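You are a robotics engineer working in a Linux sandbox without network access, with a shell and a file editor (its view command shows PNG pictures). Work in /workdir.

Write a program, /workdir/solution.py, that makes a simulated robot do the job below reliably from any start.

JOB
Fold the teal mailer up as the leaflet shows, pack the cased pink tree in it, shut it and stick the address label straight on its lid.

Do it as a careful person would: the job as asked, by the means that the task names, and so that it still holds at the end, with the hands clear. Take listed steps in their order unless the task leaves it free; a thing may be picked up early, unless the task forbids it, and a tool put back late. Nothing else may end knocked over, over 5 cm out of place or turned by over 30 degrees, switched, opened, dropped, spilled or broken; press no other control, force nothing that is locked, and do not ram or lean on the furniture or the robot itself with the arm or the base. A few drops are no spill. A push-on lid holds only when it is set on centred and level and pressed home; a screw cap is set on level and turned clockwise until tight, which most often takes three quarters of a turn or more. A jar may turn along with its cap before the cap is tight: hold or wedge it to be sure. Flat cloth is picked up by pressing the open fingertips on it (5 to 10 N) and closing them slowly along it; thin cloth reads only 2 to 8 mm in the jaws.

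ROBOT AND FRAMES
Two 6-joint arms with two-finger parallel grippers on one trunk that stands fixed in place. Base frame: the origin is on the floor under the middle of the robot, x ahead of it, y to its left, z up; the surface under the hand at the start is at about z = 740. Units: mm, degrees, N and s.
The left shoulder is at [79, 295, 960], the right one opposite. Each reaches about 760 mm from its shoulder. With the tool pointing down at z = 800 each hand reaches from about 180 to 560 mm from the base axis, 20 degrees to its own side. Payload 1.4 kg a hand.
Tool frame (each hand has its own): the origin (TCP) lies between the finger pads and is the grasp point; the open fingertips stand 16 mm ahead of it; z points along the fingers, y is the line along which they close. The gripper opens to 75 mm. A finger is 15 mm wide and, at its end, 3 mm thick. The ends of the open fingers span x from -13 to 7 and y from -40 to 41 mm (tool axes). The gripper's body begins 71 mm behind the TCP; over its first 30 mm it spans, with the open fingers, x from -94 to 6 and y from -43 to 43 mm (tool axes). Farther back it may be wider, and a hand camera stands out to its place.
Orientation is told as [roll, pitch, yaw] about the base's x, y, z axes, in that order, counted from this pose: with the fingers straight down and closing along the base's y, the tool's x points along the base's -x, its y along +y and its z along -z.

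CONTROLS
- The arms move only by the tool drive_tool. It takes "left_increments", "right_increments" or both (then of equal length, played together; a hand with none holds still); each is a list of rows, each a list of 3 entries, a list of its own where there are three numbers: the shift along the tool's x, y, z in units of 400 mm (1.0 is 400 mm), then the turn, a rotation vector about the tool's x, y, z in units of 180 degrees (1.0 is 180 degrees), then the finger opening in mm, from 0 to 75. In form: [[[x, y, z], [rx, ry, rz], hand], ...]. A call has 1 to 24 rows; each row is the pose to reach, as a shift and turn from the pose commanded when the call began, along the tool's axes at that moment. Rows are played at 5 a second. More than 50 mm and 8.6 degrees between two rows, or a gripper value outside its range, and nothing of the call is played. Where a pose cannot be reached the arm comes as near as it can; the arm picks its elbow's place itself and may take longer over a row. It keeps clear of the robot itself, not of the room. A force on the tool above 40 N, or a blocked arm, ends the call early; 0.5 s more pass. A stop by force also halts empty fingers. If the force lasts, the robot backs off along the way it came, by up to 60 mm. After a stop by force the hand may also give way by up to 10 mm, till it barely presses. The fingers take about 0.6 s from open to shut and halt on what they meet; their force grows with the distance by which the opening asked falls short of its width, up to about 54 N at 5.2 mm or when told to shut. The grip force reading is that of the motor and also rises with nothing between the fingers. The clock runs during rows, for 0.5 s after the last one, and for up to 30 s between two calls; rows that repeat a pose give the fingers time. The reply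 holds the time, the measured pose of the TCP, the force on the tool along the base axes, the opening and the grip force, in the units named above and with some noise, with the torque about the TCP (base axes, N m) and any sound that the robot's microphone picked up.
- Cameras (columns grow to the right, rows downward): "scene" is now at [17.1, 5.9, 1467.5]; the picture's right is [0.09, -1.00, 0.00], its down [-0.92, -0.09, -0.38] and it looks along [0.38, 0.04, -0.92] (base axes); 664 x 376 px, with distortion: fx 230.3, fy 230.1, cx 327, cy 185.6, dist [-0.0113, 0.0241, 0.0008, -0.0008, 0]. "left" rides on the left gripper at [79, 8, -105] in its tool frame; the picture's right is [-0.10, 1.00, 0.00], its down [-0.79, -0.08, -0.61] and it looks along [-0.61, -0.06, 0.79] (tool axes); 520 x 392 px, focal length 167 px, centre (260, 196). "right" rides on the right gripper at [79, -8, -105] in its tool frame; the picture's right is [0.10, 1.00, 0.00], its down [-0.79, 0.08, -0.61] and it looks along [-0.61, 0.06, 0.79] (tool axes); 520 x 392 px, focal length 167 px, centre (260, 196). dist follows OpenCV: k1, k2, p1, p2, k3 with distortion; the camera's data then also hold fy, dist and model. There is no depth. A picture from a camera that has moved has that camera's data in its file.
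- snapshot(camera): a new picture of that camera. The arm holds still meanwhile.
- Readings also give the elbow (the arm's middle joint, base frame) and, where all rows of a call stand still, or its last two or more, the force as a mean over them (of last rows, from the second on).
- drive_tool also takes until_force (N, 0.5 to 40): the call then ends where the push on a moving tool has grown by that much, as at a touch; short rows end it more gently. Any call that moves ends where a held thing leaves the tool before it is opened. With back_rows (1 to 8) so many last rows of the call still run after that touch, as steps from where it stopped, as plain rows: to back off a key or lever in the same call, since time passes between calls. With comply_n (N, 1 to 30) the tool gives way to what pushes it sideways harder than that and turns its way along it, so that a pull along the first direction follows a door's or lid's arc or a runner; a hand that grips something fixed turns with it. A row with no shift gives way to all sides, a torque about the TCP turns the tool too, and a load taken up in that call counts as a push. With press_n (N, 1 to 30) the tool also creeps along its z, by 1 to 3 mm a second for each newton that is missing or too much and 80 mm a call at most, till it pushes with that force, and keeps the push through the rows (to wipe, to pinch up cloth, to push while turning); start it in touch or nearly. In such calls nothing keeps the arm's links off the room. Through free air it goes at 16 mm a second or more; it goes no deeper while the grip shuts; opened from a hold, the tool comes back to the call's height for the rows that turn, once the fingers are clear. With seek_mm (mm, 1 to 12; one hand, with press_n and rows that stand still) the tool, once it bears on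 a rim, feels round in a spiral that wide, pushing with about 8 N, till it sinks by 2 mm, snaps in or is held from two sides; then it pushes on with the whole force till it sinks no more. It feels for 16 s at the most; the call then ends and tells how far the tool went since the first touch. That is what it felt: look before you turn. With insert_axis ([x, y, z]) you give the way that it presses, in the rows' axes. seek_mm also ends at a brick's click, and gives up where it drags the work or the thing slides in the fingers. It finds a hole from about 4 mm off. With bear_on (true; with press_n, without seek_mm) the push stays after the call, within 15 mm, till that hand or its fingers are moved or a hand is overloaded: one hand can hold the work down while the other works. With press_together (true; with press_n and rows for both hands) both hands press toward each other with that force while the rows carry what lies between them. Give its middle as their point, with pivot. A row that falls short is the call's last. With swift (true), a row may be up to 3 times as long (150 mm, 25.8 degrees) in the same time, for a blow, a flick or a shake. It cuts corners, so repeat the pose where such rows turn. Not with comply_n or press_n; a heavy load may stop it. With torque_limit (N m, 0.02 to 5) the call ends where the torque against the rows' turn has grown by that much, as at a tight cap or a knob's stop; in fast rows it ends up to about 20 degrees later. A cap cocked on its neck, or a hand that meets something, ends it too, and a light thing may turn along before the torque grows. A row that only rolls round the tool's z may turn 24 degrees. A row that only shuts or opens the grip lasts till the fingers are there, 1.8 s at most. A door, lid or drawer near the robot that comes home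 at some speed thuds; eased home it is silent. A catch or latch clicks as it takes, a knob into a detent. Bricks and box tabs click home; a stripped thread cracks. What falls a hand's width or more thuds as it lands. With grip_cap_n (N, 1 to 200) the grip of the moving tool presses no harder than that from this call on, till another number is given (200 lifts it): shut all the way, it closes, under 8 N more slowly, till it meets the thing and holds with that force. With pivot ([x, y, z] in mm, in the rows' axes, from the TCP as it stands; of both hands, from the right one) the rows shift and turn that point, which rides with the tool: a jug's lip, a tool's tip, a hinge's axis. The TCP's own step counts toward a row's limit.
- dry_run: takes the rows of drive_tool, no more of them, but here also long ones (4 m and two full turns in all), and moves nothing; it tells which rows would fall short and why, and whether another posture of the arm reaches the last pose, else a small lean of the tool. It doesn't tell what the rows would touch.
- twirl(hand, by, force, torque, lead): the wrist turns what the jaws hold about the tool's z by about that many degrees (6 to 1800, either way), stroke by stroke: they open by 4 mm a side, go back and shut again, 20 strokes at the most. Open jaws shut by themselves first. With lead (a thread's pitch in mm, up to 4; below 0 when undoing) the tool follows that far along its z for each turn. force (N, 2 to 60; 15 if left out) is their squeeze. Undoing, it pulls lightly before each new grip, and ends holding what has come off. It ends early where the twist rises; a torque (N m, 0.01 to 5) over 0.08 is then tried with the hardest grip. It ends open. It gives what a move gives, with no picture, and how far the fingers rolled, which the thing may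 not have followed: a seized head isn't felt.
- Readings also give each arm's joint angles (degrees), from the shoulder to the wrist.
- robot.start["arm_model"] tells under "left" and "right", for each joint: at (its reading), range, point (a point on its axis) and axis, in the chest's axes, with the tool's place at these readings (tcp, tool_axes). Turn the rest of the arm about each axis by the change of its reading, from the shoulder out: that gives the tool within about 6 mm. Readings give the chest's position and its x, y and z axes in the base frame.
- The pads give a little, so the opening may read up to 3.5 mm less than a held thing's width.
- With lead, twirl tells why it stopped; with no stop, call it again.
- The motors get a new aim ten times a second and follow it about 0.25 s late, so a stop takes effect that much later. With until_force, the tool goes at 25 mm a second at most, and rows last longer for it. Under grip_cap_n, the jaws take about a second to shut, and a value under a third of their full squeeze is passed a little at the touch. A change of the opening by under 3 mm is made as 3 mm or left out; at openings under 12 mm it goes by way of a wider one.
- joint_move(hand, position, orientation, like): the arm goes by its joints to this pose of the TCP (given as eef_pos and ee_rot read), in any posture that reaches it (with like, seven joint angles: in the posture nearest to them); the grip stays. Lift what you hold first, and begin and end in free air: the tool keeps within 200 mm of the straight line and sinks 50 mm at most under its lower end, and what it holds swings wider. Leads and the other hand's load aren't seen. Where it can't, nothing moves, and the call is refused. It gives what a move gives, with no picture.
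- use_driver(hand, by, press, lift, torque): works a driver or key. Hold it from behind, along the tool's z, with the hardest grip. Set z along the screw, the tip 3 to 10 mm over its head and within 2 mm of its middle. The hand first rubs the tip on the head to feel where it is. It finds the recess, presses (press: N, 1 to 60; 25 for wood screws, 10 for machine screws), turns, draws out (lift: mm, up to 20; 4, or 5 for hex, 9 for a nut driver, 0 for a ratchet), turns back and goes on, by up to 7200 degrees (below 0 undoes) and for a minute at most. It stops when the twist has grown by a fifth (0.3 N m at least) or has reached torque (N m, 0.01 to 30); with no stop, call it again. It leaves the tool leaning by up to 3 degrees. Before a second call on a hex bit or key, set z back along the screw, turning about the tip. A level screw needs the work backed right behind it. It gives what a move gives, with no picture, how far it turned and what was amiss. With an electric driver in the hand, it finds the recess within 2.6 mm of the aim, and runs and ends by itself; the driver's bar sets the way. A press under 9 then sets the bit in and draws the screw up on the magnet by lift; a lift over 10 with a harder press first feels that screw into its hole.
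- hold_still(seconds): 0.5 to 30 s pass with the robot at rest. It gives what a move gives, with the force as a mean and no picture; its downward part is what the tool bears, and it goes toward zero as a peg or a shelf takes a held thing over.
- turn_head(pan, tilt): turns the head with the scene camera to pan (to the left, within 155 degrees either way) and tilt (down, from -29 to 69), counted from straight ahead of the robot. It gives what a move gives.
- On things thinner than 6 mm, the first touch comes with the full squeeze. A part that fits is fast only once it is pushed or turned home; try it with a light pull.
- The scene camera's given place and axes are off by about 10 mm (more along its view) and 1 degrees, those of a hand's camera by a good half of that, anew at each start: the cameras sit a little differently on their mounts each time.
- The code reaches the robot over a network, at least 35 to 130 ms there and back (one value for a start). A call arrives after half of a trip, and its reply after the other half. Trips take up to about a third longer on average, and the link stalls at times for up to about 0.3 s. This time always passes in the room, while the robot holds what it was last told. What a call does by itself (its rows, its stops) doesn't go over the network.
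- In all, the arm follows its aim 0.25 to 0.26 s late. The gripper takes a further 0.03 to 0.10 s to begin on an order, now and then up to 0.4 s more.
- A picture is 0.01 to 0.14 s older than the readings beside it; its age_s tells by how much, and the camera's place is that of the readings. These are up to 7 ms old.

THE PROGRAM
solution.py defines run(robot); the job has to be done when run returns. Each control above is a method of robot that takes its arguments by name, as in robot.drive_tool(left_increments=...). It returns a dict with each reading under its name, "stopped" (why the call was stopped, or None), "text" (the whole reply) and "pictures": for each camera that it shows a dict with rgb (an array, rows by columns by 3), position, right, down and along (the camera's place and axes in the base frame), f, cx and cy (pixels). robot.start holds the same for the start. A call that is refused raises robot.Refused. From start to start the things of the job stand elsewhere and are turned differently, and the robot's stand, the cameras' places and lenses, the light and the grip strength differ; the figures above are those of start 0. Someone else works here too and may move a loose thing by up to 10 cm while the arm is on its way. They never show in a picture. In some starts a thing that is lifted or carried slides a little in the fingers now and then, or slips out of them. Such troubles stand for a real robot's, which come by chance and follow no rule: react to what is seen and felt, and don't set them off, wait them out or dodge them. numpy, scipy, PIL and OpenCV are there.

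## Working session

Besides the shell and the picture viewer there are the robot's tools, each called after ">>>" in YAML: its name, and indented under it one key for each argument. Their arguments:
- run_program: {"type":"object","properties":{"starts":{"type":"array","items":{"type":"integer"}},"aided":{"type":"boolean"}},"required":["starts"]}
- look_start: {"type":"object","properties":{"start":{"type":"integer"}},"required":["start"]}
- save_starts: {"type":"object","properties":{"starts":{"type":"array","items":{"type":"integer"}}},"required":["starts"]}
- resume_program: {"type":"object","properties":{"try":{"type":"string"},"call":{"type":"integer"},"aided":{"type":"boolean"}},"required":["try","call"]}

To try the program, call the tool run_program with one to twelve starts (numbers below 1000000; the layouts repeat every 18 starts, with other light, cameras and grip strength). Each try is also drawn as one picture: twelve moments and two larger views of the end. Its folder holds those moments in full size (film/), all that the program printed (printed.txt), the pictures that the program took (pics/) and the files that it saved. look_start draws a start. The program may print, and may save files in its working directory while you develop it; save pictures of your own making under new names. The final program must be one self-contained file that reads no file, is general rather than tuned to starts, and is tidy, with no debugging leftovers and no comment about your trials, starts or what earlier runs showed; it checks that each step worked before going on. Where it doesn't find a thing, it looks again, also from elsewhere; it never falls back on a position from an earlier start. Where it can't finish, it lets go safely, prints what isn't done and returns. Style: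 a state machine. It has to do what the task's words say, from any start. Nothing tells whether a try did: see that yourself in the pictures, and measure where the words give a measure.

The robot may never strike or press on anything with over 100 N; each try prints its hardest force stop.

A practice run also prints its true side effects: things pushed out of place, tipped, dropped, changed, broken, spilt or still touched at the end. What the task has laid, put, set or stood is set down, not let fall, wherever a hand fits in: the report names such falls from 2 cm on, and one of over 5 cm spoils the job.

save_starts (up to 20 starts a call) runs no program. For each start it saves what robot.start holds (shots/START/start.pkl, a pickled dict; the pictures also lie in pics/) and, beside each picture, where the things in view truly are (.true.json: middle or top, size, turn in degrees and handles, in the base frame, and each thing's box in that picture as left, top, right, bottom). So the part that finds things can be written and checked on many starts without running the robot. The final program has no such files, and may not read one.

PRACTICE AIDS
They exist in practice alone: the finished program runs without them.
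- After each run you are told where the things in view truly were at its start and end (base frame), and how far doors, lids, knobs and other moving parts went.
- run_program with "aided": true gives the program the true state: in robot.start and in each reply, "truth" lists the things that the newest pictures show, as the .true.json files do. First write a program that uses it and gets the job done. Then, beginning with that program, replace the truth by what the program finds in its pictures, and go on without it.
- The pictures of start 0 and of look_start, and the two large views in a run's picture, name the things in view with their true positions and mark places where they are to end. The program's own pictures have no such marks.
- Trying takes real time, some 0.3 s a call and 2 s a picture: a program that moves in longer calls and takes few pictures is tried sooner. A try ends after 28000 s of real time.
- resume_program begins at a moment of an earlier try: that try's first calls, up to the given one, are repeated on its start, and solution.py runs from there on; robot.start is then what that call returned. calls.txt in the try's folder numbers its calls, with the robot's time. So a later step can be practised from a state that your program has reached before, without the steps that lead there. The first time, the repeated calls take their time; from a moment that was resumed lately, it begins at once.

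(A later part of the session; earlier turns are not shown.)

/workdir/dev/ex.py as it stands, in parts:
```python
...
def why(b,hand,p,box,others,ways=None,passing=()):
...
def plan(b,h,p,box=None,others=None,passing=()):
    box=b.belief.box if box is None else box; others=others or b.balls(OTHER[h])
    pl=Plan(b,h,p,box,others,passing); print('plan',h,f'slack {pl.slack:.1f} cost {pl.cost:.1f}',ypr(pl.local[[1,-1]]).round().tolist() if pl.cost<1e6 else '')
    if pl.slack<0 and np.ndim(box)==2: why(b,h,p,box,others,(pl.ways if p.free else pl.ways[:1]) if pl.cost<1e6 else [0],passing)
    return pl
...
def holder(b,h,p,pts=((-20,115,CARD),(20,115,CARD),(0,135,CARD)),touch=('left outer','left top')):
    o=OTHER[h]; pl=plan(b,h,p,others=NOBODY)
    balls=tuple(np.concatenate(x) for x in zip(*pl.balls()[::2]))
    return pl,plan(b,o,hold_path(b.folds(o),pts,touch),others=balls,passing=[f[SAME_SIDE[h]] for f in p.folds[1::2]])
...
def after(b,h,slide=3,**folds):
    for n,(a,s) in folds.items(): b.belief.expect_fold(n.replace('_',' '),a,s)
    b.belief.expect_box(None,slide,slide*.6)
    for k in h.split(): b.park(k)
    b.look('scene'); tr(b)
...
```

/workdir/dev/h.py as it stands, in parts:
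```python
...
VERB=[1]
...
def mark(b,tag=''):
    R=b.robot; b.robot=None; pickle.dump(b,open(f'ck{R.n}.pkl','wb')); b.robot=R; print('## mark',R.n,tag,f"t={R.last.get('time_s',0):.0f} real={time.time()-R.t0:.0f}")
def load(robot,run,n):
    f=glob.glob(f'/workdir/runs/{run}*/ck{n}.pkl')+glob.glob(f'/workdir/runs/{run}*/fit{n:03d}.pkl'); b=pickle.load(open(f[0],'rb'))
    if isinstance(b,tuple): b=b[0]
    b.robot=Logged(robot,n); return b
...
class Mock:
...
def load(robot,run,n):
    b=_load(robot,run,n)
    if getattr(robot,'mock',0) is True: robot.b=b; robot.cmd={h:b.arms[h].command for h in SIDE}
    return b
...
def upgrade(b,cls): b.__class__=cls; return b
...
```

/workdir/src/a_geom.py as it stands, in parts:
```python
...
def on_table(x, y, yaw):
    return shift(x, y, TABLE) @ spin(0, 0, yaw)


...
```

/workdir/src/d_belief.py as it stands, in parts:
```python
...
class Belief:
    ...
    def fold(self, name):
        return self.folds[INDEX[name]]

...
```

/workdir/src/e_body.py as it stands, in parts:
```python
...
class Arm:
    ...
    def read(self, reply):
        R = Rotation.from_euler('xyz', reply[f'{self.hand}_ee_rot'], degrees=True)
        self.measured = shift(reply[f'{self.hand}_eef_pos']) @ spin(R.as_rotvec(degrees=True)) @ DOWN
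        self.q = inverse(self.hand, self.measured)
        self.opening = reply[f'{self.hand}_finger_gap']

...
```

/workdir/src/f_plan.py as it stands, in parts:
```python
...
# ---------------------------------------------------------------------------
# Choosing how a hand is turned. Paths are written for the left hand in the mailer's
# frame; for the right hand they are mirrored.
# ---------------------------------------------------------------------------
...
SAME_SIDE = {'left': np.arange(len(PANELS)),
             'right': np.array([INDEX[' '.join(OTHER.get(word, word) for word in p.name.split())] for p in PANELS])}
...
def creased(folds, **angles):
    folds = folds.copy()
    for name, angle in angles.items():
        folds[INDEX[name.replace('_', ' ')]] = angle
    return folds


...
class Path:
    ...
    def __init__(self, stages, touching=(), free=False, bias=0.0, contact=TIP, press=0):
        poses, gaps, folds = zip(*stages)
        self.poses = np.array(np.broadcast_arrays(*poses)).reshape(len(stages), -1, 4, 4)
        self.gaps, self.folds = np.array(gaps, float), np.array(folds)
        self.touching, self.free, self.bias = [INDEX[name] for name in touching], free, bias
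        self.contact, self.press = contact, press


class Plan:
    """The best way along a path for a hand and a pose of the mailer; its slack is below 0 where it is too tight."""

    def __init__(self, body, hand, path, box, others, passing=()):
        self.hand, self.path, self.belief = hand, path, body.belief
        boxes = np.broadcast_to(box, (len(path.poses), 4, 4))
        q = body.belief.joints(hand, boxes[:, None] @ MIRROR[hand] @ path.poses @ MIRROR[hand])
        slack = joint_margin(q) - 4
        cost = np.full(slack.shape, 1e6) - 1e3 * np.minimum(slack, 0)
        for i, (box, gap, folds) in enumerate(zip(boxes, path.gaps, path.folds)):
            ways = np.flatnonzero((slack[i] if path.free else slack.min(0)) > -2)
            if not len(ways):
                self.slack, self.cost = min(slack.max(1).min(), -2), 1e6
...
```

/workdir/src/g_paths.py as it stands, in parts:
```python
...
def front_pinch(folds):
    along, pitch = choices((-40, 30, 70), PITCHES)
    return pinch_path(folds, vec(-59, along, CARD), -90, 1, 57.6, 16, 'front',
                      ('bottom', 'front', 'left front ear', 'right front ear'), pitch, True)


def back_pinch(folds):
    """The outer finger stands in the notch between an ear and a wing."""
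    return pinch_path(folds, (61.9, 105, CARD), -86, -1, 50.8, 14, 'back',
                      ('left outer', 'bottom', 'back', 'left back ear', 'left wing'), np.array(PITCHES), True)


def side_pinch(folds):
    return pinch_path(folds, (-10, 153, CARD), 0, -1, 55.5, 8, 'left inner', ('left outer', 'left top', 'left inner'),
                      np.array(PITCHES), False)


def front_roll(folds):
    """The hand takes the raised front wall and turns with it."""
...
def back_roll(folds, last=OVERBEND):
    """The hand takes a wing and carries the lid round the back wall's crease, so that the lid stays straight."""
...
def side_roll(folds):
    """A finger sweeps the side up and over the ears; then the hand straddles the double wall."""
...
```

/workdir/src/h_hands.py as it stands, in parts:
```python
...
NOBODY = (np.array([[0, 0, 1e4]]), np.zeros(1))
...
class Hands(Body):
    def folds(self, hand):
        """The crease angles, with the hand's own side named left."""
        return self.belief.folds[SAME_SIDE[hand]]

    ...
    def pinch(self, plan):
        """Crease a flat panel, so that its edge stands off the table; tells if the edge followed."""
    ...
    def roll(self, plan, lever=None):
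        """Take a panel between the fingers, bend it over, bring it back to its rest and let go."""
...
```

```bash
cd /workdir; cat dev/h.py dev/ex.py dev/m.sh dev/x1.py dev/x2.py dev/x3.py dev/x4.py dev/crop.py dev/t15.py; cat solution.py
```

```text
"development harness: logging, checkpoints, truth"
import sys,pickle,os,time,glob,copy; sys.path[:0]=['/workdir/src','/workdir/dev']
from e_body import *
import e_body
np.set_printoptions(precision=1,suppress=True,linewidth=220)
class Logged:
    def __init__(s,robot,n=0): s.r=robot; s.n=n; s.start=robot.start; s.Refused=robot.Refused; s.truth={}; s.last=robot.start; s.note(robot.start); s.t0=time.time(); s.fresh=[]
    def note(s,r):
        s.fresh=[t['name'] for t in r.get('truth',[])]
        for t in r.get('truth',[]): s.truth[t['name']]=t
    def __getattr__(s,k):
        f=getattr(s.r,k)
        def g(**a):
            s.n+=1; r=f(**a); s.note(r)
            if 'time_s' in r: s.last=r
            for l in r['text'].split('\n'):
                if any(w in l for w in('reach','sound','heard','click','thud')): print('  !!',s.n,l[:200])
            if r.get('stopped'): print('  STOP',s.n,r['stopped'])
            return r
        return g
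def short(n): return n.replace('teal mailer ','').replace('left ','L').replace('right ','R').replace(' wall','').replace('wall ','').replace(' flap','').replace('lid wing','wing').replace('front ear','fear').replace('back ear','bear')
def tr(b,tag=''):
    R=b.robot; T=R.truth; B=b.belief
    est={short(p.name):a for p,a in zip(PANELS,B.folds)}
    tru={short(n):(t['now'],n in R.fresh) for n,t in T.items() if 'now' in t}
    s=' '.join(f"{n} {tru[n][0]:.0f}/{a:.0f}" if tru.get(n,(0,0))[1] else f"{n} ?/{a:.0f}" for n,a in est.items() if max(abs(tru[n][0]) if tru.get(n,(0,0))[1] else 0,abs(a))>2.5)
    m=T.get('teal mailer') if 'teal mailer' in R.fresh else None
    print(R.n,tag,'|',s,'|',(f"box {m['centre']} {wrap(m['yaw']+90):.0f} tilt {m['tilt']}" if m else ''),'est',spot(B.box))
def tip(b,h,tag='',at=TIP):
    M=inv(b.belief.box)@b.tool(h); A=inv(b.belief.box)@b.aim(h); r=b.robot.last
    print(b.robot.n,tag,h[0],'tip',apply(M,at),'err',apply(M,at)-apply(A,at),'F',np.array(r.get(h+'_mean force',r[h+'_ft_force'])),'gap',r[h+'_finger_gap'],r[h+'_grasp_force'])
def draw(view,fit,z=1):
    im=cv2.resize(view.rgb[...,::-1].clip(0,255).astype(np.uint8),None,fx=z,fy=z,interpolation=cv2.INTER_CUBIC)
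    if fit.rims:
        for u,g in zip(fit.rims.pixels,fit.agrees): cv2.circle(im,tuple(int(v) for v in (u+.5)*z),1 if z>1 else 0,(0,255,255) if g else (0,0,255),-1)
    return im
_look=Body.look
def look(s,name,view=None):
    R=s.robot
    if not isinstance(R,Logged): return _look(s,name,view)
    view=view or s.snapshot(name)
    if getattr(R.r,'mock',0) is True: return NoFit()
    s.robot=None; pickle.dump((s,name,view,R.truth,R.fresh),open(f'fit{R.n:03d}.pkl','wb')); s.robot=R
    f=_look(s,name,view)
    cv2.imwrite(f'fit{R.n:03d}_{name}.jpg',draw(view,f,2))
    if VERB[0] or f.share<.6: print('   fit',R.n,name,f'{f.share:.2f}',f.agrees.sum())
    if VERB[0]: tr(s)
    return f
VERB=[1]
Body.look=look
def mark(b,tag=''):
    R=b.robot; b.robot=None; pickle.dump(b,open(f'ck{R.n}.pkl','wb')); b.robot=R; print('## mark',R.n,tag,f"t={R.last.get('time_s',0):.0f} real={time.time()-R.t0:.0f}")
def load(robot,run,n):
    f=glob.glob(f'/workdir/runs/{run}*/ck{n}.pkl')+glob.glob(f'/workdir/runs/{run}*/fit{n:03d}.pkl'); b=pickle.load(open(f[0],'rb'))
    if isinstance(b,tuple): b=b[0]
    b.robot=Logged(robot,n); return b
Arm.contact=TIP
class Refused(Exception): pass
class Mock:
    "perfectly tracking robot without pictures"
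    Refused=Refused; mock=True
    def __init__(s): s.start=pickle.load(open('/workdir/shots/8/start.pkl','rb')); s.t=0; s.rows=[]; s.b=None; s.cmd={h:Arm(h,s.start).command for h in SIDE}; s.gap={h:75 for h in SIDE}
    def reply(s):
        r={'time_s':s.t,'stopped':None,'text':''}
        for h in SIDE:
            M=s.cmd[h]
            if s.b and norm(s.b.arms[h].force)>0: M=forward(h,s.b.arms[h].goal)
            r.update({h+'_eef_pos':M[:3,3],h+'_ee_rot':Rotation.from_matrix((M@DOWN)[:3,:3]).as_euler('xyz',degrees=True),h+'_finger_gap':max(s.gap[h],2.2),h+'_ft_force':[0,0,0],h+'_grasp_force':0})
        return r
    def hold_still(s,seconds): s.t+=seconds; return s.reply()
    def turn_head(s,**k): return s.reply()
    def snapshot(s,camera):
        p=dict(s.start['pictures'][camera])
        if camera in SIDE:
            C=s.cmd[camera]@Arm(camera,s.start).given_mount; p.update(position=C[:3,3],right=C[:3,0],down=C[:3,1],along=C[:3,2])
        return {'pictures':{camera:p},'text':''}
    def drive_tool(s,**k):
        for h in SIDE:
            R=k.get(h+'_increments')
            if not R: continue
            assert len(R)<=24
            M=np.array([s.cmd[h]@shift(np.array(r[0])*400)@spin(np.array(r[1])*180) for r in R]); q=inverse(h,M)
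            c,rad=arm_balls(h,q,np.array([r[2] for r in R])); d=((c@PLATE[:,:3].T+PLATE[:,3]).max(-1)-rad).min()
            if s.b:
                cl=s.b.clearance(h,s.b.arms[h].goal,R[-1][2])
                if cl[1]<-2 or cl[3]<-8: print('  MOCK clear',h,cl)
            if joint_margin(q).min()<1.5 or d<3: print('  MOCK limit',h,joint_margin(q).min().round(1),'plate',d.round(1),q[joint_margin(q).argmin()])
            s.cmd[h]=M[-1]; s.gap[h]=R[-1][2]
        s.t+=.2*len(R or k.get('left_increments'))+.5; return s.reply()
class NoFit:
    share=1.;good=True;agrees=np.ones(99,bool);rims=None;change=np.zeros(23);gain=np.zeros((59,23));prior=spread=np.eye(23)
    def support(s,n): return 50,50
_load=load
def load(robot,run,n):
    b=_load(robot,run,n)
    if getattr(robot,'mock',0) is True: robot.b=b; robot.cmd={h:b.arms[h].command for h in SIDE}
    return b
def sol(mod): open('/workdir/solution.py','w').write(f"import sys; sys.path.insert(0,'/workdir/dev')\nfrom {mod} import run\n")
def upgrade(b,cls): b.__class__=cls; return b
def snap(b,tag=''): b.snapshot('scene'); tr(b,tag)
from h import *
from g_paths import *
BN=['fing']*FINGERS+['body']*16+['motor']+['wrist']*3+['brack']*4+['cam']+['upper']*5+['fore']*5+['link']*3
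def why(b,hand,p,box,others,ways=None,passing=()):
    q=b.belief.joints(hand,box@MIRROR[hand]@p.poses@MIRROR[hand])
    for w in ([None] if p.free else range(q.shape[1]) if ways is None else ways):
        out=[]
        for i in range(len(q)):
            qq=q[i,ways[i] if p.free else w]; m=np.minimum(qq-Q_MIN,Q_MAX-qq); m[2]=min(m[2],(qq[2]-FOREARM_RISE-12)/2)
            c,r=b.belief.balls(hand,qq,p.gaps[i]); card=card_distance(box@folded(p.folds[i][SAME_SIDE[hand]]),c); card[SAME_SIDE[hand][p.touching],:FINGERS]=99
            for st in passing: card=np.minimum(card,card_distance(box@folded(st),c))
            sp=np.stack([card.min(0),*b.distances(c,others)])-r-ROOM_NEEDED; k,j=np.unravel_index(sp.argmin(),sp.shape)
            if m.min()<4: out.append(f'{i}:J{m.argmin()+1}={qq[m.argmin()]:.0f}')
            elif sp.min()<0: out.append(f"{i}:{BN[j]}-{[short(PANELS[card[:,j].argmin()].name),'room','plate','other'][k]}{sp.min():.0f}")
        print('  way',w,*out)
def ypr(M):
    R=(M@DOWN)[...,:3,:3]; return Rotation.from_matrix(R).as_euler('ZXY',degrees=True)[...,[0,2,1]]
def wrench(b,h,point):
    "force and moment that the tool exerts at a point, from the joints' deflection"
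    a=b.arms[h]; L=levers(h,a.q,apply(forward(h,a.q),point)); L2=[levers(h,a.q,apply(forward(h,a.q),point)+1000*e)-L for e in np.eye(3)]
    ax=np.stack([L2[1][:,2],L2[2][:,0],L2[0][:,1]],1)
    return np.linalg.solve(np.c_[L,ax],a.load)
def st(b,h,tag='',at=None):
    at=b.arms[h].contact if at is None else at; I=inv(b.belief.box); M=I@b.tool(h); A=I@b.aim(h); w=wrench(b,h,at); R=I[:3,:3]
    print(b.robot.n,tag,h[0],apply(M,at),'err',apply(M,at)-apply(A,at),rotvec(M@inv(A)),'F',R@w[:3],'M',(R@w[3:]*100).round(),'gap',b.arms[h].opening,b.robot.last[h+'_grasp_force'])
def plan(b,h,p,box=None,others=None,passing=()):
    box=b.belief.box if box is None else box; others=others or b.balls(OTHER[h])
    pl=Plan(b,h,p,box,others,passing); print('plan',h,f'slack {pl.slack:.1f} cost {pl.cost:.1f}',ypr(pl.local[[1,-1]]).round().tolist() if pl.cost<1e6 else '')
    if pl.slack<0 and np.ndim(box)==2: why(b,h,p,box,others,(pl.ways if p.free else pl.ways[:1]) if pl.cost<1e6 else [0],passing)
    return pl
from h_hands import *
def drag(b,W):
    S=spot(b.belief.box); t=np.linspace(0,1,2+int(norm((np.array(W)-S)*(1,1,2.2))/35))[:,None]; B=on_table(*(S+t*(np.array(W)-S)).T); BB=np.r_[B[:1],B]
    P=[]; o=NOBODY
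    for h in SIDE:
        P.append(plan(b,h,hold_path(b.folds(h),[(0,115,CARD)],('left outer','left top'),7,35,len(B)),BB,o)); o=P[0].balls()
    b.drag(P,B[1:]); snap(b,'dragged')
    for h in SIDE: b.park(h)
    b.look('scene'); tr(b)
def holder(b,h,p,pts=((-20,115,CARD),(20,115,CARD),(0,135,CARD)),touch=('left outer','left top')):
    o=OTHER[h]; pl=plan(b,h,p,others=NOBODY)
    balls=tuple(np.concatenate(x) for x in zip(*pl.balls()[::2]))
    return pl,plan(b,o,hold_path(b.folds(o),pts,touch),others=balls,passing=[f[SAME_SIDE[h]] for f in p.folds[1::2]])
_lag=Hands.lag
def lag(s,h,d):
    r=_lag(s,h,d)
    if VERB[0]>1 and not getattr(s.robot.r,'mock',0) is True: s.snapshot('scene'); tr(s,f'lag {r[0]:.1f} push {norm(s.arms[h].force):.1f}')
    return r
Hands.lag=lag
def after(b,h,slide=3,**folds):
    for n,(a,s) in folds.items(): b.belief.expect_fold(n.replace('_',' '),a,s)
    b.belief.expect_box(None,slide,slide*.6)
    for k in h.split(): b.park(k)
    b.look('scene'); tr(b)
_play=Body.play
WATCH=[]
def play(s,tracks,*a,**k):
    r=_play(s,tracks,*a,**k)
    if WATCH and not getattr(s.robot.r,'mock',0) is True:
        for h in tracks: st(s,h)
        for c in WATCH:
            if c in ('scene',*SIDE): s.snapshot(c); tr(s) if c==WATCH[-1] and VERB[0]>1 else 0
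    return r
Body.play=play
#!/bin/bash
# run a module on the mock robot and make it the program
mkdir -p /tmp/mock; cd /tmp/mock; python3 -c "
import sys; sys.path.insert(0,'/workdir/dev')
import h,$1
h.sol('$1'); $1.run(h.Mock()); print('mock ok')" 2>&1 | ${2:-grep -v -E "tip|est"} | tail -${3:-15}
from h import *
def park(h): return posed((300,430*SIDE[h],1020),25*SIDE[h],-20)
def begin(robot):
    b=Body(Logged(robot))
    for h,s in SIDE.items():
        b.travel(h,posed((420,250*s,1020),pitch=-45)); shots=[]
        for g in (0,40,75):
            b.grip(h,g); shots.append((b.snapshot(h),b.arms[h].opening))
        b.arms[h].mount,sh=fit_mount(b.arms[h].given_mount,shots); print(sh,(inv(b.arms[h].given_mount)@b.arms[h].mount)[:3,3])
        b.travel(h,park(h))
    v=b.snapshot('scene'); sc,W=find_blank(v,v.given,lambda p:p[:,0]<185); b.belief.expect_box(W)
    f=b.fit('scene',v); b.belief.accept(f); tr(b,'scene')
    c=apply(b.belief.box,(30,0,0))
    for h,s in SIDE.items():
        for x,y,z,yaw,pitch,roll in ((20,60,150,-20,-10,0),(-20,60,110,-80,-15,20),(0,30,100,-80,-15,-25),(20,40,90,30,-10,-20),(30,0,80,-20,-30,25),(-40,90,90,-120,0,0)):
            M=posed(c+(x,s*y,z),s*yaw,pitch,s*roll)
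            if joint_margin(b.belief.joints(h,M))<5: print('skip'); continue
            b.travel(h,M); b.look(h); tip(b,h)
        b.travel(h,park(h)); tr(b)
    mark(b,'calibrated'); return b
def run(robot):
    b=begin(robot)
from h import *
from x1 import park
def pinch(b,h,name,C,width,flip=0,pitch=0,press=14,cap=12,top=45,inset=4):
    "C: crease frame in the box frame (y outward)"
    W=b.belief.box; g=min(75,(width+inset+8)/1.04); sg=-1 if flip else 1; x0=5 if pitch<0 else -1
    def P(roll,z,g,y=-inset): return b.belief.box@C@shift(0,y,z)@spin(roll,0,0)@posed((0,0,0),180*flip,pitch,at=np.array([x0,-sg*g*.52,16]))
    b.travel(h,P(-3,40,g,-inset-3),g); b.look(h)
    b.go(h,P(-3,8,g,-inset-3)); b.settle(h); tip(b,h,'above')
    at=np.array([x0,-sg*g*.52,16])
    b.go(h,[P(-3,2.6,g,-inset-3)]*2,force=[(0,0,0),(0,0,-press)],at=at,rest=2); tip(b,h,'pressed')
    b.grip(h,0,rest=5,grip_cap_n=cap); tip(b,h,'shut')
    g2=b.arms[h].opening; y=-inset-3+(g-g2)*.52
    try:
        for r in (10,25,top):
            b.go(h,P(r,2.6+2.5*sind(r),g2,y),force=(0,0,-press),turn=3,rest=1); tip(b,h,f'roll {r}'); b.snapshot('scene'); tr(b)
    except Trouble as e: print(e)
    b.grip(h,75,grip_cap_n=200); b.go(h,shift(0,0,30)@b.aim(h))
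def run(robot):
    b=load(robot,'025',39); VERB[0]=0
    pinch(b,'left','left inner',shift(0,146.1,0),62.4)
    b.belief.expect_box(None,4,2); b.belief.expect_fold('left inner',10,8); b.belief.expect_fold('left top',10,8)
    b.travel('left',park('left')); b.look('scene'); tr(b)
    pinch(b,'right','right front ear',shift(-78,-84.7,0)@spin(0,0,180),53.4,flip=1,top=45,pitch=-25)
    b.belief.expect_box(None,4,2); b.belief.expect_fold('right front ear',22,10)
    b.travel('right',park('right')); b.look('scene'); tr(b)
    mark(b)
from h import *
from x1 import park
def run(robot):
    b=load(robot,'027',59); VERB[0]=0; h='left'; n='left inner'
    b.belief.expect_fold(n,18,2); b.belief.expect_fold('left top',0,1)
    def P(a,r=35,dz=0): return b.belief.box@shift(-8,153,1.3+dz)@spin(a,0,0)@posed((0,r,0),0,-25,-90)
    b.travel(h,P(33,65,-10),30); b.look(h); tr(b)
    b.go(h,P(33),rest=1); tip(b,h); b.grip(h,0,grip_cap_n=25,rest=5); tip(b,h); b.snapshot('scene'); tr(b)
    a0=33
    for dwell in (0,30,60,120):
        t=time.time()
        b.go(h,[P(a) for a in np.linspace(a0,140,12)],force=(0,0,-2),rest=1); tip(b,h); b.snapshot('scene'); tr(b,'top')
        if dwell: b.wait(dwell)
        b.go(h,[P(a) for a in np.linspace(140,88,6)]); b.grip(h,30); b.snapshot('scene'); tr(b,f'dwell {dwell} real {time.time()-t:.0f}'); a0=88
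        b.grip(h,0,rest=5)
    b.grip(h,30); b.wait(60); b.snapshot('scene'); tr(b,'later')
    b.go(h,P(88,90)); mark(b)
from ex import *
def ang(b,n='teal mailer front wall'):
    for c in ('left','scene'):
        b.snapshot(c)
        if n in b.robot.fresh: return b.robot.truth[n]['now']
def run(robot):
    b=upgrade(load(robot,'035',133),Hands); VERB[0]=0; B=b.belief; h='left'; a=b.arms[h]
    for press,cap,r0,pitch,short,turn in ((15,12,-2.5,-1,16,3),(20,20,-2.5,-1,16,3),(20,20,-2.5,-8,16,3)):
        def P(roll,z,sh,gap): return B.box@shift(-59+sh,45,CARD+z)@posed((0,0,0),-90,pitch,-roll,finger_corner(1,gap))
        a.contact=finger_corner(1,66)
        b.travel(h,P(r0,35,short,75),75); b.look(h); b.go(h,P(r0,6,short,75),rest=1); b.settle(h); b.go(h,P(r0,0,short,75)); b.bear(h,press)
        
        b.grip(h,67,rest=1,grip_cap_n=cap); out=[a.opening,b.robot.last[h+'_grasp_force']]
        F=pressing(press)+.2*press*B.box[:3,0]; b.go(h,b.aim(h),gap=64,force=F)
        b.go(h,[P(-1,0,short-2,66),P(7,0,short-4,62),P(15,0,short-7,58),P(23,1,short-9,56),P(30,1,short-9,56)],gap=[61,58,55,52,49],force=F,turn=turn+.2,rest=1); out+=['|',ang(b),a.opening,b.robot.last[h+'_grasp_force'],round(ypr(inv(B.box)@b.tool(h))[2],1)]
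        st(b,h); b.go(h,b.tool(h),force=pressing(8)); b.go(h,shift(0,0,12)@b.tool(h),gap=75,pace=4,grip_cap_n=200); B.expect_box(None,3,1); r=ang(b); print(press,cap,r0,pitch,*out,'rest',r)
        if r and r>5: b.withdraw(h,20); after(b,h,4,front=(14,10)); mark(b); break
import cv2,glob,sys
sys.path.insert(0,'/workdir/dev'); from mont import mont
# crop.py pattern first last x0 y0 x1 y1 scale cols
import os; R=sorted(glob.glob("/workdir/runs/"+os.environ.get("R","")+"*"))[-1]; a=sys.argv; fs=sorted(glob.glob(f'{R}/pics/*{a[1]}.png'))[int(a[2]):int(a[3]) or None]; x0,y0,x1,y1=map(int,a[4:8]); ims=[]
for f in fs:
    im=cv2.imread(f)[y0:y1,x0:x1].copy(); im=cv2.resize(im,None,fx=float(a[8]),fy=float(a[8]),interpolation=cv2.INTER_CUBIC); cv2.putText(im,f.split('/')[-1][:-4],(3,14),0,.5,(0,255,255),1); ims.append(im)
mont('/workdir/w/a.png',int(a[9]),1,ims)
from ex import *
import sys
b=upgrade(load(Mock(),'035',133),Hands); h='left'
def fmap(name,p,f=lambda pl:'',yaws=(-45,-30,-15,0,15,30,45,60)):
    print(name,yaws)
    for x in (300,340,380,420,460):
        row=[]
        for y in (-70,0,70):
            for yaw in yaws:
                pl=Plan(b,h,p,on_table(x,y,yaw),NOBODY); row.append(f'{f(pl) or "+":>2}' if pl.slack>=0 else ' .')
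            row.append(' |')
        print(x,*row)
if __name__=='__main__':
    F=b.folds(h); pit=lambda pl:f'{-ypr(pl.local[2])[1]:.0f}'
    fmap('front pinch',front_pinch(F),pit); fmap('back pinch',back_pinch(creased(F,front=80)),pit); fmap('front roll',front_roll(creased(F,front=20)))
import sys; sys.path.insert(0,'/workdir/dev')
from x4 import run
```

View /workdir/start0/pics/000_scene.png

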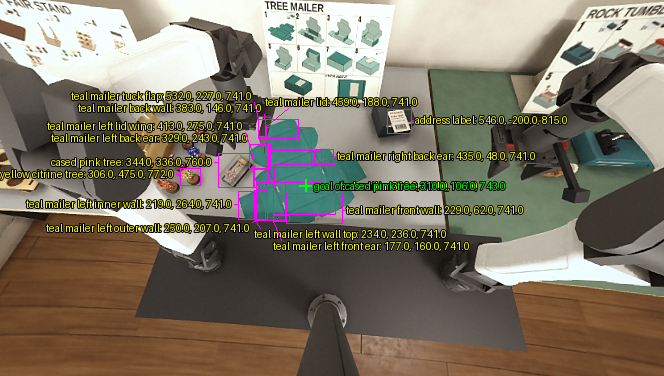

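```bash
cd /workdir; ls -t w | head -60; ls runs; cat shots/8/pics/000_scene.true.json | python3 -c "
import json,sys
d=json.load(sys.stdin)
for t in (d if isinstance(d,list) else d.get('things',d)): print(str(t)[:400])" | head -30
```

```text
a.png
cal.pkl
b.png
z0.png
scenes2.png
scenes1.png
scenes0.png
002_start14
003_start8
004_start8
005_start8
006_start8
007_start8
008_start8
009_start8
010_start8
011_start8
012_start8
013_start8
014_start8
015_start8
016_start6
017_start6
018_start6
019_start6
020_start6
021_start8
022_start10
022_start8
023_start8
024_start10
024_start8
025_start8
026_start8
027_start8
028_start8
029_start8
030_start8
031_start8
032_start8
033_start8
034_start8
035_start8
036_start8
037_start8
038_start8
039_start8
040_start8
041_start8
042_start8
043_start8
044_start8
{'name': 'teal mailer', 'centre': [401.0, 14.0, 741.0], 'size': [176.0, 118.0, 3.0], 'yaw': -96.0, 'tilt': 0, 'foot_top_z': [740.0, 743.0], 'box': [301, 140, 365, 182]}
{'name': 'cased pink tree', 'centre': [578.0, 191.0, 760.0], 'size': [100.0, 52.0, 41.0], 'yaw': 142.0, 'tilt': 0, 'foot_top_z': [740.0, 781.0], 'box': [262, 90, 296, 125]}
{'name': 'teal mailer inside', 'top': [405.0, 14.0, 743.0], 'size': [132.0, 91.0], 'yaw': -96.0}
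{'name': 'address label', 'centre': [566.0, -280.0, 815.0], 'size': [56.0, 86.0, 0.0], 'yaw': -73.0, 'tilt': 0, 'foot_top_z': [814.0, 816.0], 'box': [421, 88, 451, 115]}
{'name': 'orange carnelian tree', 'centre': [371.0, 485.0, 772.0], 'size': [42.0, 42.0, 63.0], 'yaw': -90.0, 'tilt': 0, 'foot_top_z': [740.0, 803.0], 'box': [158, 151, 182, 172]}
{'name': 'yellow citrine tree', 'centre': [406.0, 425.0, 772.0], 'size': [42.0, 42.0, 63.0], 'yaw': -90.0, 'tilt': 0, 'foot_top_z': [740.0, 803.0], 'box': [183, 141, 204, 162]}
{'name': 'purple amethyst tree', 'centre': [451.0, 485.0, 772.0], 'size': [42.0, 42.0, 63.0], 'yaw': -90.0, 'tilt': 0, 'foot_top_z': [740.0, 803.0], 'box': [165, 127, 188, 148]}
{'name': 'blue sodalite tree', 'centre': [486.0, 425.0, 772.0], 'size': [42.0, 42.0, 63.0], 'yaw': -90.0, 'tilt': 0, 'foot_top_z': [740.0, 803.0], 'box': [188, 118, 209, 138]}
{'name': 'stepped side', 'centre': [483.0, 551.0, 850.0], 'size': [6.0, 192.0, 209.0], 'yaw': -90.0, 'tilt': 0, 'foot_top_z': [746.0, 955.0], 'box': [120, 55, 168, 158]}
{'name': 'stepped side', 'centre': [483.0, 599.0, 850.0], 'size': [6.0, 192.0, 209.0], 'yaw': -90.0, 'tilt': 0, 'foot_top_z': [746.0, 955.0], 'box': [100, 53, 147, 158]}
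{'name': 'slotted block', 'centre': [484.0, 575.0, 750.0], 'size': [80.0, 185.0, 20.0], 'yaw': -90.0, 'tilt': 0, 'foot_top_z': [740.0, 760.0], 'box': [133, 106, 175, 160]}
{'name': 'green aventurine tree', 'centre': [536.0, 485.0, 772.0], 'size': [42.0, 42.0, 63.0], 'yaw': -90.0, 'tilt': 0, 'foot_top_z': [740.0, 803.0], 'box': [172, 103, 193, 125]}
{'name': 'new roller', 'centre': [531.0, -750.0, 766.0], 'size': [152.0, 29.0, 29.0], 'yaw': -90.0, 'tilt': 0, 'foot_top_z': [751.0, 780.0], 'box': [564, 119, 610, 127]}
{'name': 'roller cradle', 'centre': [531.0, -745.0, 752.0], 'size': [100.0, 44.0, 25.0], 'yaw': -90.0, 'tilt': 0, 'foot_top_z': [740.0, 765.0], 'box': [563, 116, 610, 134]}
{'name': 'red garnet tree', 'centre': [571.0, 425.0, 772.0], 'size': [42.0, 42.0, 63.0], 'yaw': -90.0, 'tilt': 0, 'foot_top_z': [740.0, 803.0], 'box': [195, 95, 214, 116]}
{'name': 'teal mailer left inner wall', 'centre': [421.0, 195.0, 741.0], 'handles': [[423.0, 215.0, 741.0]], 'moves': 'turns', 'axis': [0.99, -0.11, 0.0], 'pivot': [418.0, 166.0, 741.0], 'now': 0.0, 'shut_open': [90.0, 0.0], 'box': [261, 137, 287, 171]}
```

```bash
cd /workdir; ls runs/002_start14/pics | head -30; ls runs/003_start8/pics | head -30; ls runs/004_start8/pics | head; ls pics | head
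```

```text
000_left.json
000_left.png
000_right.json
000_right.png
000_scene.json
000_scene.png
000_left.json
000_left.png
000_right.json
000_right.png
000_scene.json
000_scene.png
005_left.json
005_left.png
000_left.json
000_left.png
000_right.json
000_right.png
000_scene.json
000_scene.png
002_scene.json
002_scene.png
005_left.json
005_left.png
```

View /workdir/w/z0.png

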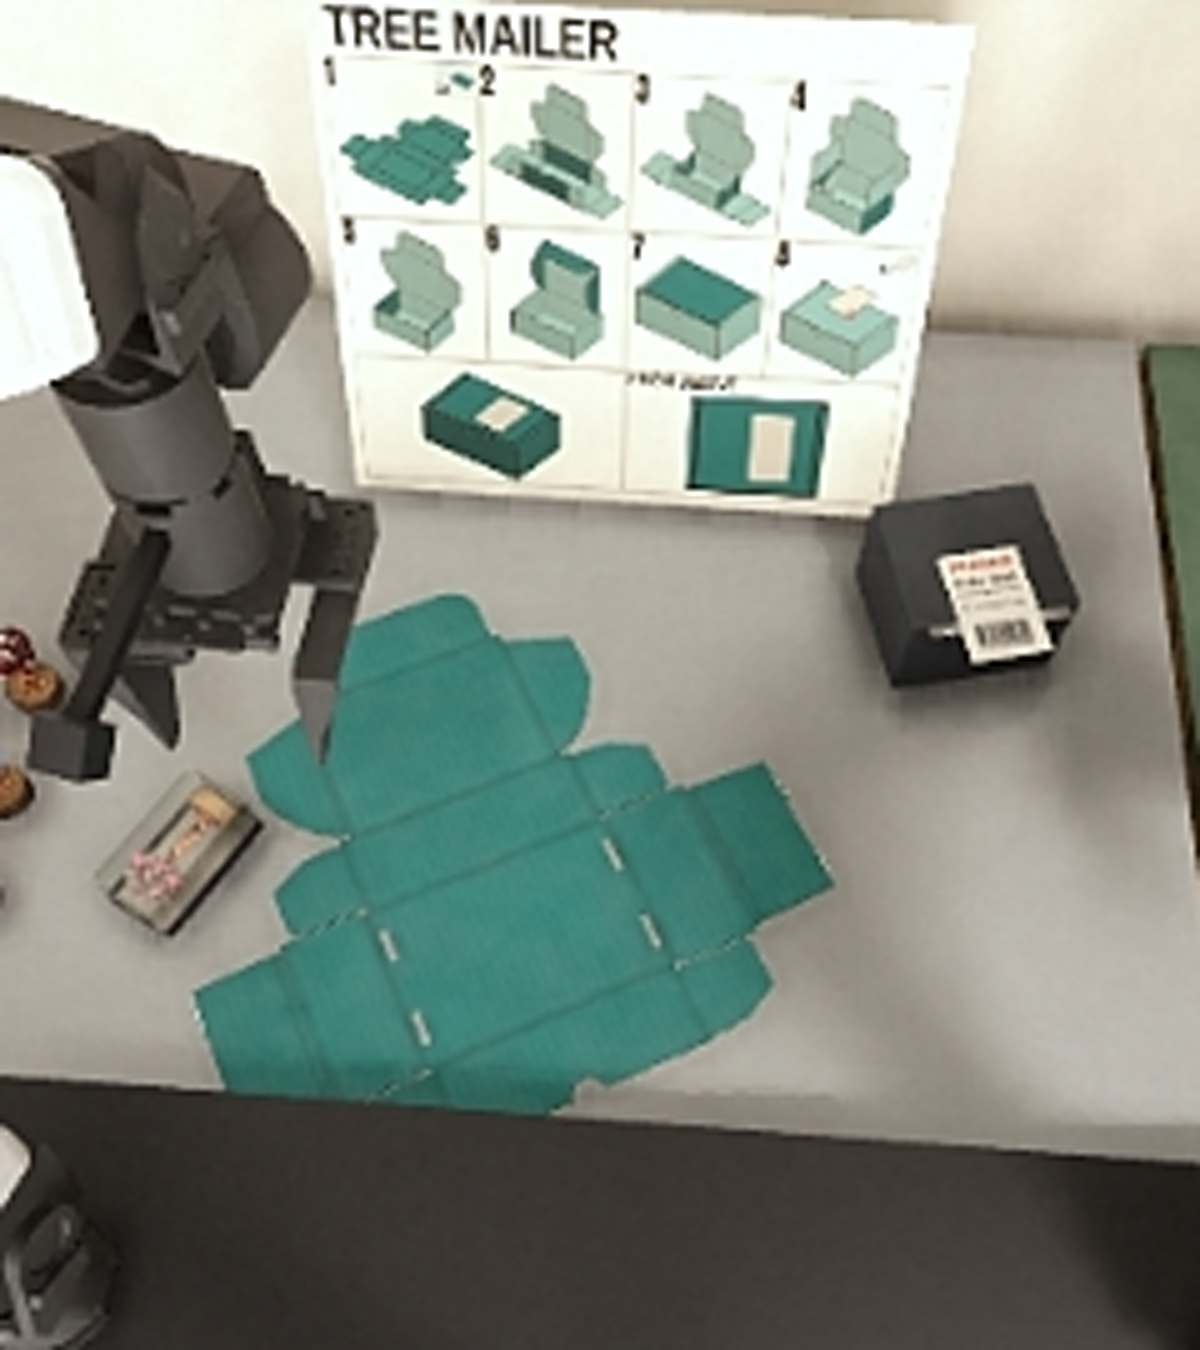

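```bash
cd /workdir; cat > dev/x4.py <<'E'
from ex import *
def run(robot):
    b=upgrade(load(robot,'035',133),Hands); VERB[0]=0; B=b.belief; h='left'
    mock=getattr(robot,'mock',0) is True
    for k in range(4):
        held=b.pinch(plan(b,h,front_pinch(b.folds(h)))); print('held',held)
        after(b,h,4,front=(22,8) if held else (B.fold('front')+3,4))
        if B.fold('front')>15: break
    mark(b,'front lifted')
    b.roll(plan(b,h,front_roll(b.folds(h)))); after(b,h,6,front=(82,6)); mark(b,'front up')
    for k in range(4):
        held=b.pinch(plan(b,h,back_pinch(b.folds(h)))); print('held',held)
        after(b,h,4,back=(15,8) if held else (B.fold('back')+3,4))
        if B.fold('back')>10: break
    mark(b,'back lifted')
    pl,ho=holder(b,h,back_roll(b.folds(h)))
E
dev/m.sh x4 cat 40
```

```text
Traceback (most recent call last):
  File "<string>", line 4, in <module>
    h.sol('x4'); x4.run(h.Mock()); print('mock ok')
                 ~~~~~~^^^^^^^^^^
  File "/workdir/dev/x4.py", line 10, in run
    b.roll(plan(b,h,front_roll(b.folds(h)))); after(b,h,6,front=(82,6)); mark(b,'front up')
    ~~~~~~^^^^^^^^^^^^^^^^^^^^^^^^^^^^^^^^^^
  File "/workdir/src/h_hands.py", line 121, in roll
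    self.approach(plan)
    ~~~~~~~~~~~~~^^^^^^
  File "/workdir/src/h_hands.py", line 26, in approach
    self.travel(plan.hand, plan.poses[0], plan.path.gaps[0])
                           ^^^^^^^^^^
  File "/workdir/src/f_plan.py", line 111, in poses
    return self.belief.box @ MIRROR[self.hand] @ self.local @ MIRROR[self.hand]
                                                 ^^^^^^^^^^
AttributeError: 'Plan' object has no attribute 'local'
plan left slack -0.5 cost 1.7 [[-90.0, -5.0, 3.0], [-90.0, -5.0, -47.0]]
  way 5 18:J4=84
held False
150  | front ?/3 Linner ?/22 Rinner ?/16 |  est [406.5 -72.   23.6]
plan left slack -0.5 cost 1.7 [[-90.0, -5.0, 3.0], [-90.0, -5.0, -47.0]]
  way 5 18:J4=85
held False
167  | front ?/6 Linner ?/22 Rinner ?/16 |  est [406.5 -72.   23.6]
plan left slack 2.1 cost 0.6 [[-90.0, -17.0, 3.0], [-90.0, -17.0, -47.0]]
held False
187  | front ?/9 Linner ?/22 Rinner ?/16 |  est [406.5 -72.   23.6]
plan left slack 2.1 cost 0.6 [[-90.0, -17.0, 3.0], [-90.0, -17.0, -47.0]]
held False
207  | front ?/12 Linner ?/22 Rinner ?/16 |  est [406.5 -72.   23.6]
## mark 207 front lifted t=101 real=3
plan left slack -2.0 cost 1000000.0 
  way 0 0:J3=-7 1:J3=-4 2:J3=-1 3:J3=2 4:J3=-1 5:J3=-9 6:J3=-22 7:J3=-40 8:J3=-62 9:J3=-88 10:J3=-62 11:J3=-40 12:J3=-22 13:J3=-9 14:J3=-12
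```

```bash
cd /workdir; python3 - <<'E'
import re
s=open('src/f_plan.py').read()
s=s.replace('''# Choosing how a hand is turned. Paths are written for the left hand in the mailer's
# frame; for the right hand they are mirrored.''','''# Choosing how a hand is turned. Paths are written for the mailer's left side, in its
# frame; for the right side they are mirrored.''')
s=s.replace('''def __init__(self, body, hand, path, box, others, passing=()):
        self.hand, self.path, self.belief = hand, path, body.belief''','''def __init__(self, body, hand, side, path, box, others, passing=()):
        self.hand, self.side, self.path, self.belief = hand, side, path, body.belief''')
s=s.replace("MIRROR[hand]","MIRROR[side]").replace("SAME_SIDE[hand]","SAME_SIDE[side]").replace("MIRROR[self.hand]","MIRROR[self.side]")
open('src/f_plan.py','w').write(s)
s=open('src/h_hands.py').read()
s=s.replace('''    def folds(self, hand):
        """The crease angles, with the hand's own side named left."""
        return self.belief.folds[SAME_SIDE[hand]]''','''    def folds(self, side):
        """The crease angles, with that side named left."""
        return self.belief.folds[SAME_SIDE[side]]''')
open('src/h_hands.py','w').write(s)
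s=open('dev/ex.py').read()
s=s.replace("def why(b,hand,p,box,others,ways=None,passing=()):\n","def why(b,hand,p,box,others,ways=None,passing=(),side=None):\n    side=side or hand\n").replace("MIRROR[hand]","MIRROR[side]").replace("SAME_SIDE[hand]","SAME_SIDE[side]")
s=s.replace("def plan(b,h,p,box=None,others=None,passing=()):","def plan(b,h,p,box=None,others=None,passing=(),side=None):").replace("pl=Plan(b,h,p,box,others,passing); print('plan',h,","pl=Plan(b,h,side or h,p,box,others,passing); print('plan',h,side or '',").replace("else [0],passing)","else [0],passing,side)")
open('dev/ex.py','w').write(s)
E
cat > dev/t15.py <<'E'
from ex import *
import sys
b=upgrade(load(Mock(),'035',133),Hands)
YAWS=(0,15,30,45,60,75,90)
def fmap(name,p,sides=SIDE,yaws=YAWS,xs=(340,380,420,460),ys=(-70,0,70)):
    t=time.time(); print(name,yaws)
    for x in xs:
        row=[]
        for y in ys:
            for yaw in yaws:
                s=''
                for side in sides:
                    r=[Plan(b,h,side,p,on_table(x,y,yaw),NOBODY).slack>=0 for h in SIDE]
                    s+='.lrB'[r[0]+2*r[1]]
                row.append(s)
            row.append('|')
        print(x,*row)
    print(round(time.time()-t),'s')
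F0=np.zeros(len(PANELS)); F1=creased(F0,left_inner=20,right_inner=20); F2=creased(F1,front=82); F3=creased(F2,back=82)
F4=creased(F3,left_front_ear=82,right_front_ear=82,left_back_ear=82,right_back_ear=82)
if __name__=='__main__':
    fmap('side pinch',side_pinch(F0))
    fmap('front pinch',front_pinch(F1)); fmap('front roll',front_roll(creased(F1,front=20)))
    fmap('back pinch',back_pinch(F2)); fmap('back roll',back_roll(creased(F2,back=12)))
    fmap('side roll',side_roll(F4))
E
cd dev; time python3 t15.py
```

```text
side pinch (0, 15, 30, 45, 60, 75, 90)
340 Br rr .r .r .r .r .r | lr .r .r .r .r .r .r | lB .r .r .r .r .r .l |
380 Br rr rr .r .r .r .r | lB lr .r .r .r .r .. | lB lB .r .r .r .r .. |
420 Br rr rr rr rr rr .. | lr lr rr rr rr r. .. | lB lr lr .r rr .. .. |
460 Br Br rr rr rr r. r. | lr Br rr rr rr r. r. | lB lr Br rr r. r. r. |
14 s
front pinch (0, 15, 30, 45, 60, 75, 90)
340 lr l. l. .. .. l. r. | .. l. l. .. l. l. B. | lr lr l. l. l. l. l. |
380 l. l. l. l. B. l. B. | .. .. l. l. l. l. B. | .r l. l. l. l. l. l. |
420 lr l. l. l. l. l. B. | lr .. l. l. l. l. B. | lr l. l. l. l. l. l. |
460 .. l. l. l. l. B. l. | .. l. l. l. l. l. B. | .. l. .. l. l. l. l. |
13 s
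front roll (0, 15, 30, 45, 60, 75, 90)
340 .. .. .. .. .. .. r. | .. .. .. .. .. .. r. | .. .. .. .. .. l. l. |
380 .. .. .. .. .. r. r. | .. .. .. l. l. .. r. | .. .. .. l. l. l. l. |
420 .. l. l. l. .. r. r. | .r l. l. l. l. .. r. | .. l. l. l. l. l. l. |
460 .. l. l. l. l. r. r. | .. l. l. l. l. l. r. | .. l. l. l. l. l. l. |
5 s
back pinch (0, 15, 30, 45, 60, 75, 90)
340 lr lr lr .r .r .. .. | lr lr lr .r .. .. .. | lr lr l. .. .. .. .. |
380 lr Br Br lr l. .. .. | lr lr l. l. l. l. .. | lr lr l. l. l. l. .. |
420 lr lr l. B. r. B. r. | lr l. l. l. l. l. r. | lr l. l. l. l. l. l. |
460 lr .. l. l. B. B. r. | lr l. l. l. l. B. r. | .r l. l. l. l. l. .. |
13 s
back roll (0, 15, 30, 45, 60, 75, 90)
340 .. .. .. .. .. .. .. | .. .. .. .. .. .. .. | .. .. .. .. .. .. .. |
380 .. .. l. .. .. .. .. | .. .. .. .. .. .. .. | .. .. .. .. .. .. .. |
420 .. .. l. l. .. .. .. | .. .. .. l. .. .. .. | .. .. .. l. .. .. .. |
460 .. .. l. l. l. l. .. | .. .. .. l. l. l. .. | .. .. .. .. l. l. l. |
4 s
side roll (0, 15, 30, 45, 60, 75, 90)
340 lr .r .r .r .. .. .. | lr .r .r .r .. .. .. | lr .r .r .r .. .. .. |
380 lr .r .r .r .. .. .. | lr .r .r .r .. .. .. | lr .r .r .r .. .. .. |
420 lr lr .r .. .. .. .. | lr lr .r .. .. .. .. | lr lr .r .r .. .. .. |
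460 lr lr .r .. .. .. .. | lr lr .r .. .. .. .. | lr lr lr .. .. .. .. |
4 s
real	0m53.423s
user	0m53.123s
sys	0m0.070s
```

```bash
cd /workdir; ls shots | tr '\n' ' '; python3 - <<'E'
import json,glob
for s in range(18):
    T={}
    for f in glob.glob(f'shots/{s}/pics/*.true.json'):
        d=json.load(open(f)); d=d if isinstance(d,list) else d.get('things',d)
        for t in d: T.setdefault(t['name'],t)
    g=lambda n:(*[int(v) for v in T[n]['centre'][:2]],int(T[n].get('yaw',0))) if n in T else None
    gems=[t['centre'][:2] for n,t in T.items() if n.endswith(' tree') and 'pink' not in n]
    m=g('teal mailer')
    print(s,'box',(m[0],m[1],(m[2]+270)%360-180),'tree',g('cased pink tree'),'label',g('address label'),'gems y',min([p[1] for p in gems]or[0]),'x',min([p[0] for p in gems]or[0]),max([p[0] for p in gems]or[0]), [n for n in T if 'goal' in n or 'feed' in n or 'leaf' in n])
E
cat dev/top.py
```

```text
0 1 10 11 12 13 14 15 16 17 2 3 4 5 6 7 8 9 0 box (306, 104, 29) tree (344, 336, 153) label (546, -200, -76) gems y 475.0 x 306.0 306.0 []
1 box (480, 21, -50) tree (381, 323, 133) label (351, -277, -95) gems y 425.0 x 356.0 436.0 ['label feeder']
2 box (439, 99, -57) tree (390, 389, 6) label (575, -251, -101) gems y 475.0 x 371.0 571.0 []
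3 box (270, 54, -13) tree (506, 261, -71) label (443, -250, -97) gems y 425.0 x 271.0 351.0 []
4 box (387, 115, -49) tree (266, 305, -13) label (396, -253, -78) gems y 425.0 x 306.0 386.0 []
5 box (355, 7, -18) tree (573, 179, -118) label (573, -325, -76) gems y 375.0 x 321.0 521.0 []
6 box (447, -77, -4) tree (443, 235, 163) label (593, -402, -106) gems y 325.0 x 421.0 621.0 []
7 box (450, 137, -102) tree (419, 338, 178) label (310, -298, -86) gems y 425.0 x 306.0 386.0 []
8 box (401, 14, -6) tree (578, 191, 142) label (566, -280, -73) gems y 425.0 x 371.0 571.0 []
9 box (308, -2, 19) tree (478, 314, 134) label (460, -307, -102) gems y 0 x 0 0 []
10 box (387, -41, 23) tree (461, 225, -138) label (425, -353, -96) gems y 375.0 x 271.0 471.0 ['label feeder']
11 box (420, -34, 2) tree (680, 275, 71) label (625, -283, -104) gems y 425.0 x 421.0 621.0 []
12 box (362, 139, -15) tree (374, 405, -164) label (383, -198, -103) gems y 0 x 0 0 []
13 box (325, -19, 9) tree (364, 259, -135) label (397, -340, -90) gems y 0 x 0 0 []
14 box (479, -22, -173) tree (442, 285, -33) label (602, -275, -126) gems y 375.0 x 406.0 486.0 []
15 box (241, 85, -14) tree (451, 269, -39) label (389, -267, -94) gems y 0 x 0 0 []
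16 box (423, -4, 124) tree (251, 308, -95) label (489, -280, -86) gems y 0 x 0 0 []
17 box (374, 12, -151) tree (347, 313, 89) label (480, -263, -91) gems y 0 x 0 0 []
from vis0 import *
import json
ims=[]
for i in range(18):
    d=pickle.load(open(f'../shots/{i}/start.pkl','rb')); p=d['pictures']['scene']
    M=T(Rz(-90),(0,0,740))
    xr=(-560,560); yr=(40,860); res=2.8
    im=rect(p,M,xr,yr,res)
    for y in range(100,860,100):
        c=int((yr[1]-y)/res); im[c,::5]=(0,0,255); cv2.putText(im,str(y),(2,c-2),0,.35,(0,255,255),1)
    for x in range(-500,560,100):
        c=int((x-xr[0])/res); im[::5,c]=(0,0,255)
    cv2.putText(im,str(i),(180,20),0,.7,(255,0,0),2)
    ims.append(im)
ims+=[ims[0]*0]*2
cv2.imwrite('../w/a.png',np.vstack([np.hstack(ims[i:i+5]) for i in range(0,20,5)]))
```

```bash
cd /workdir/dev; python3 top.py; python3 -c "
import cv2; print(cv2.imread('../w/a.png').shape)"
```

```text
(1172, 2000, 3)
```

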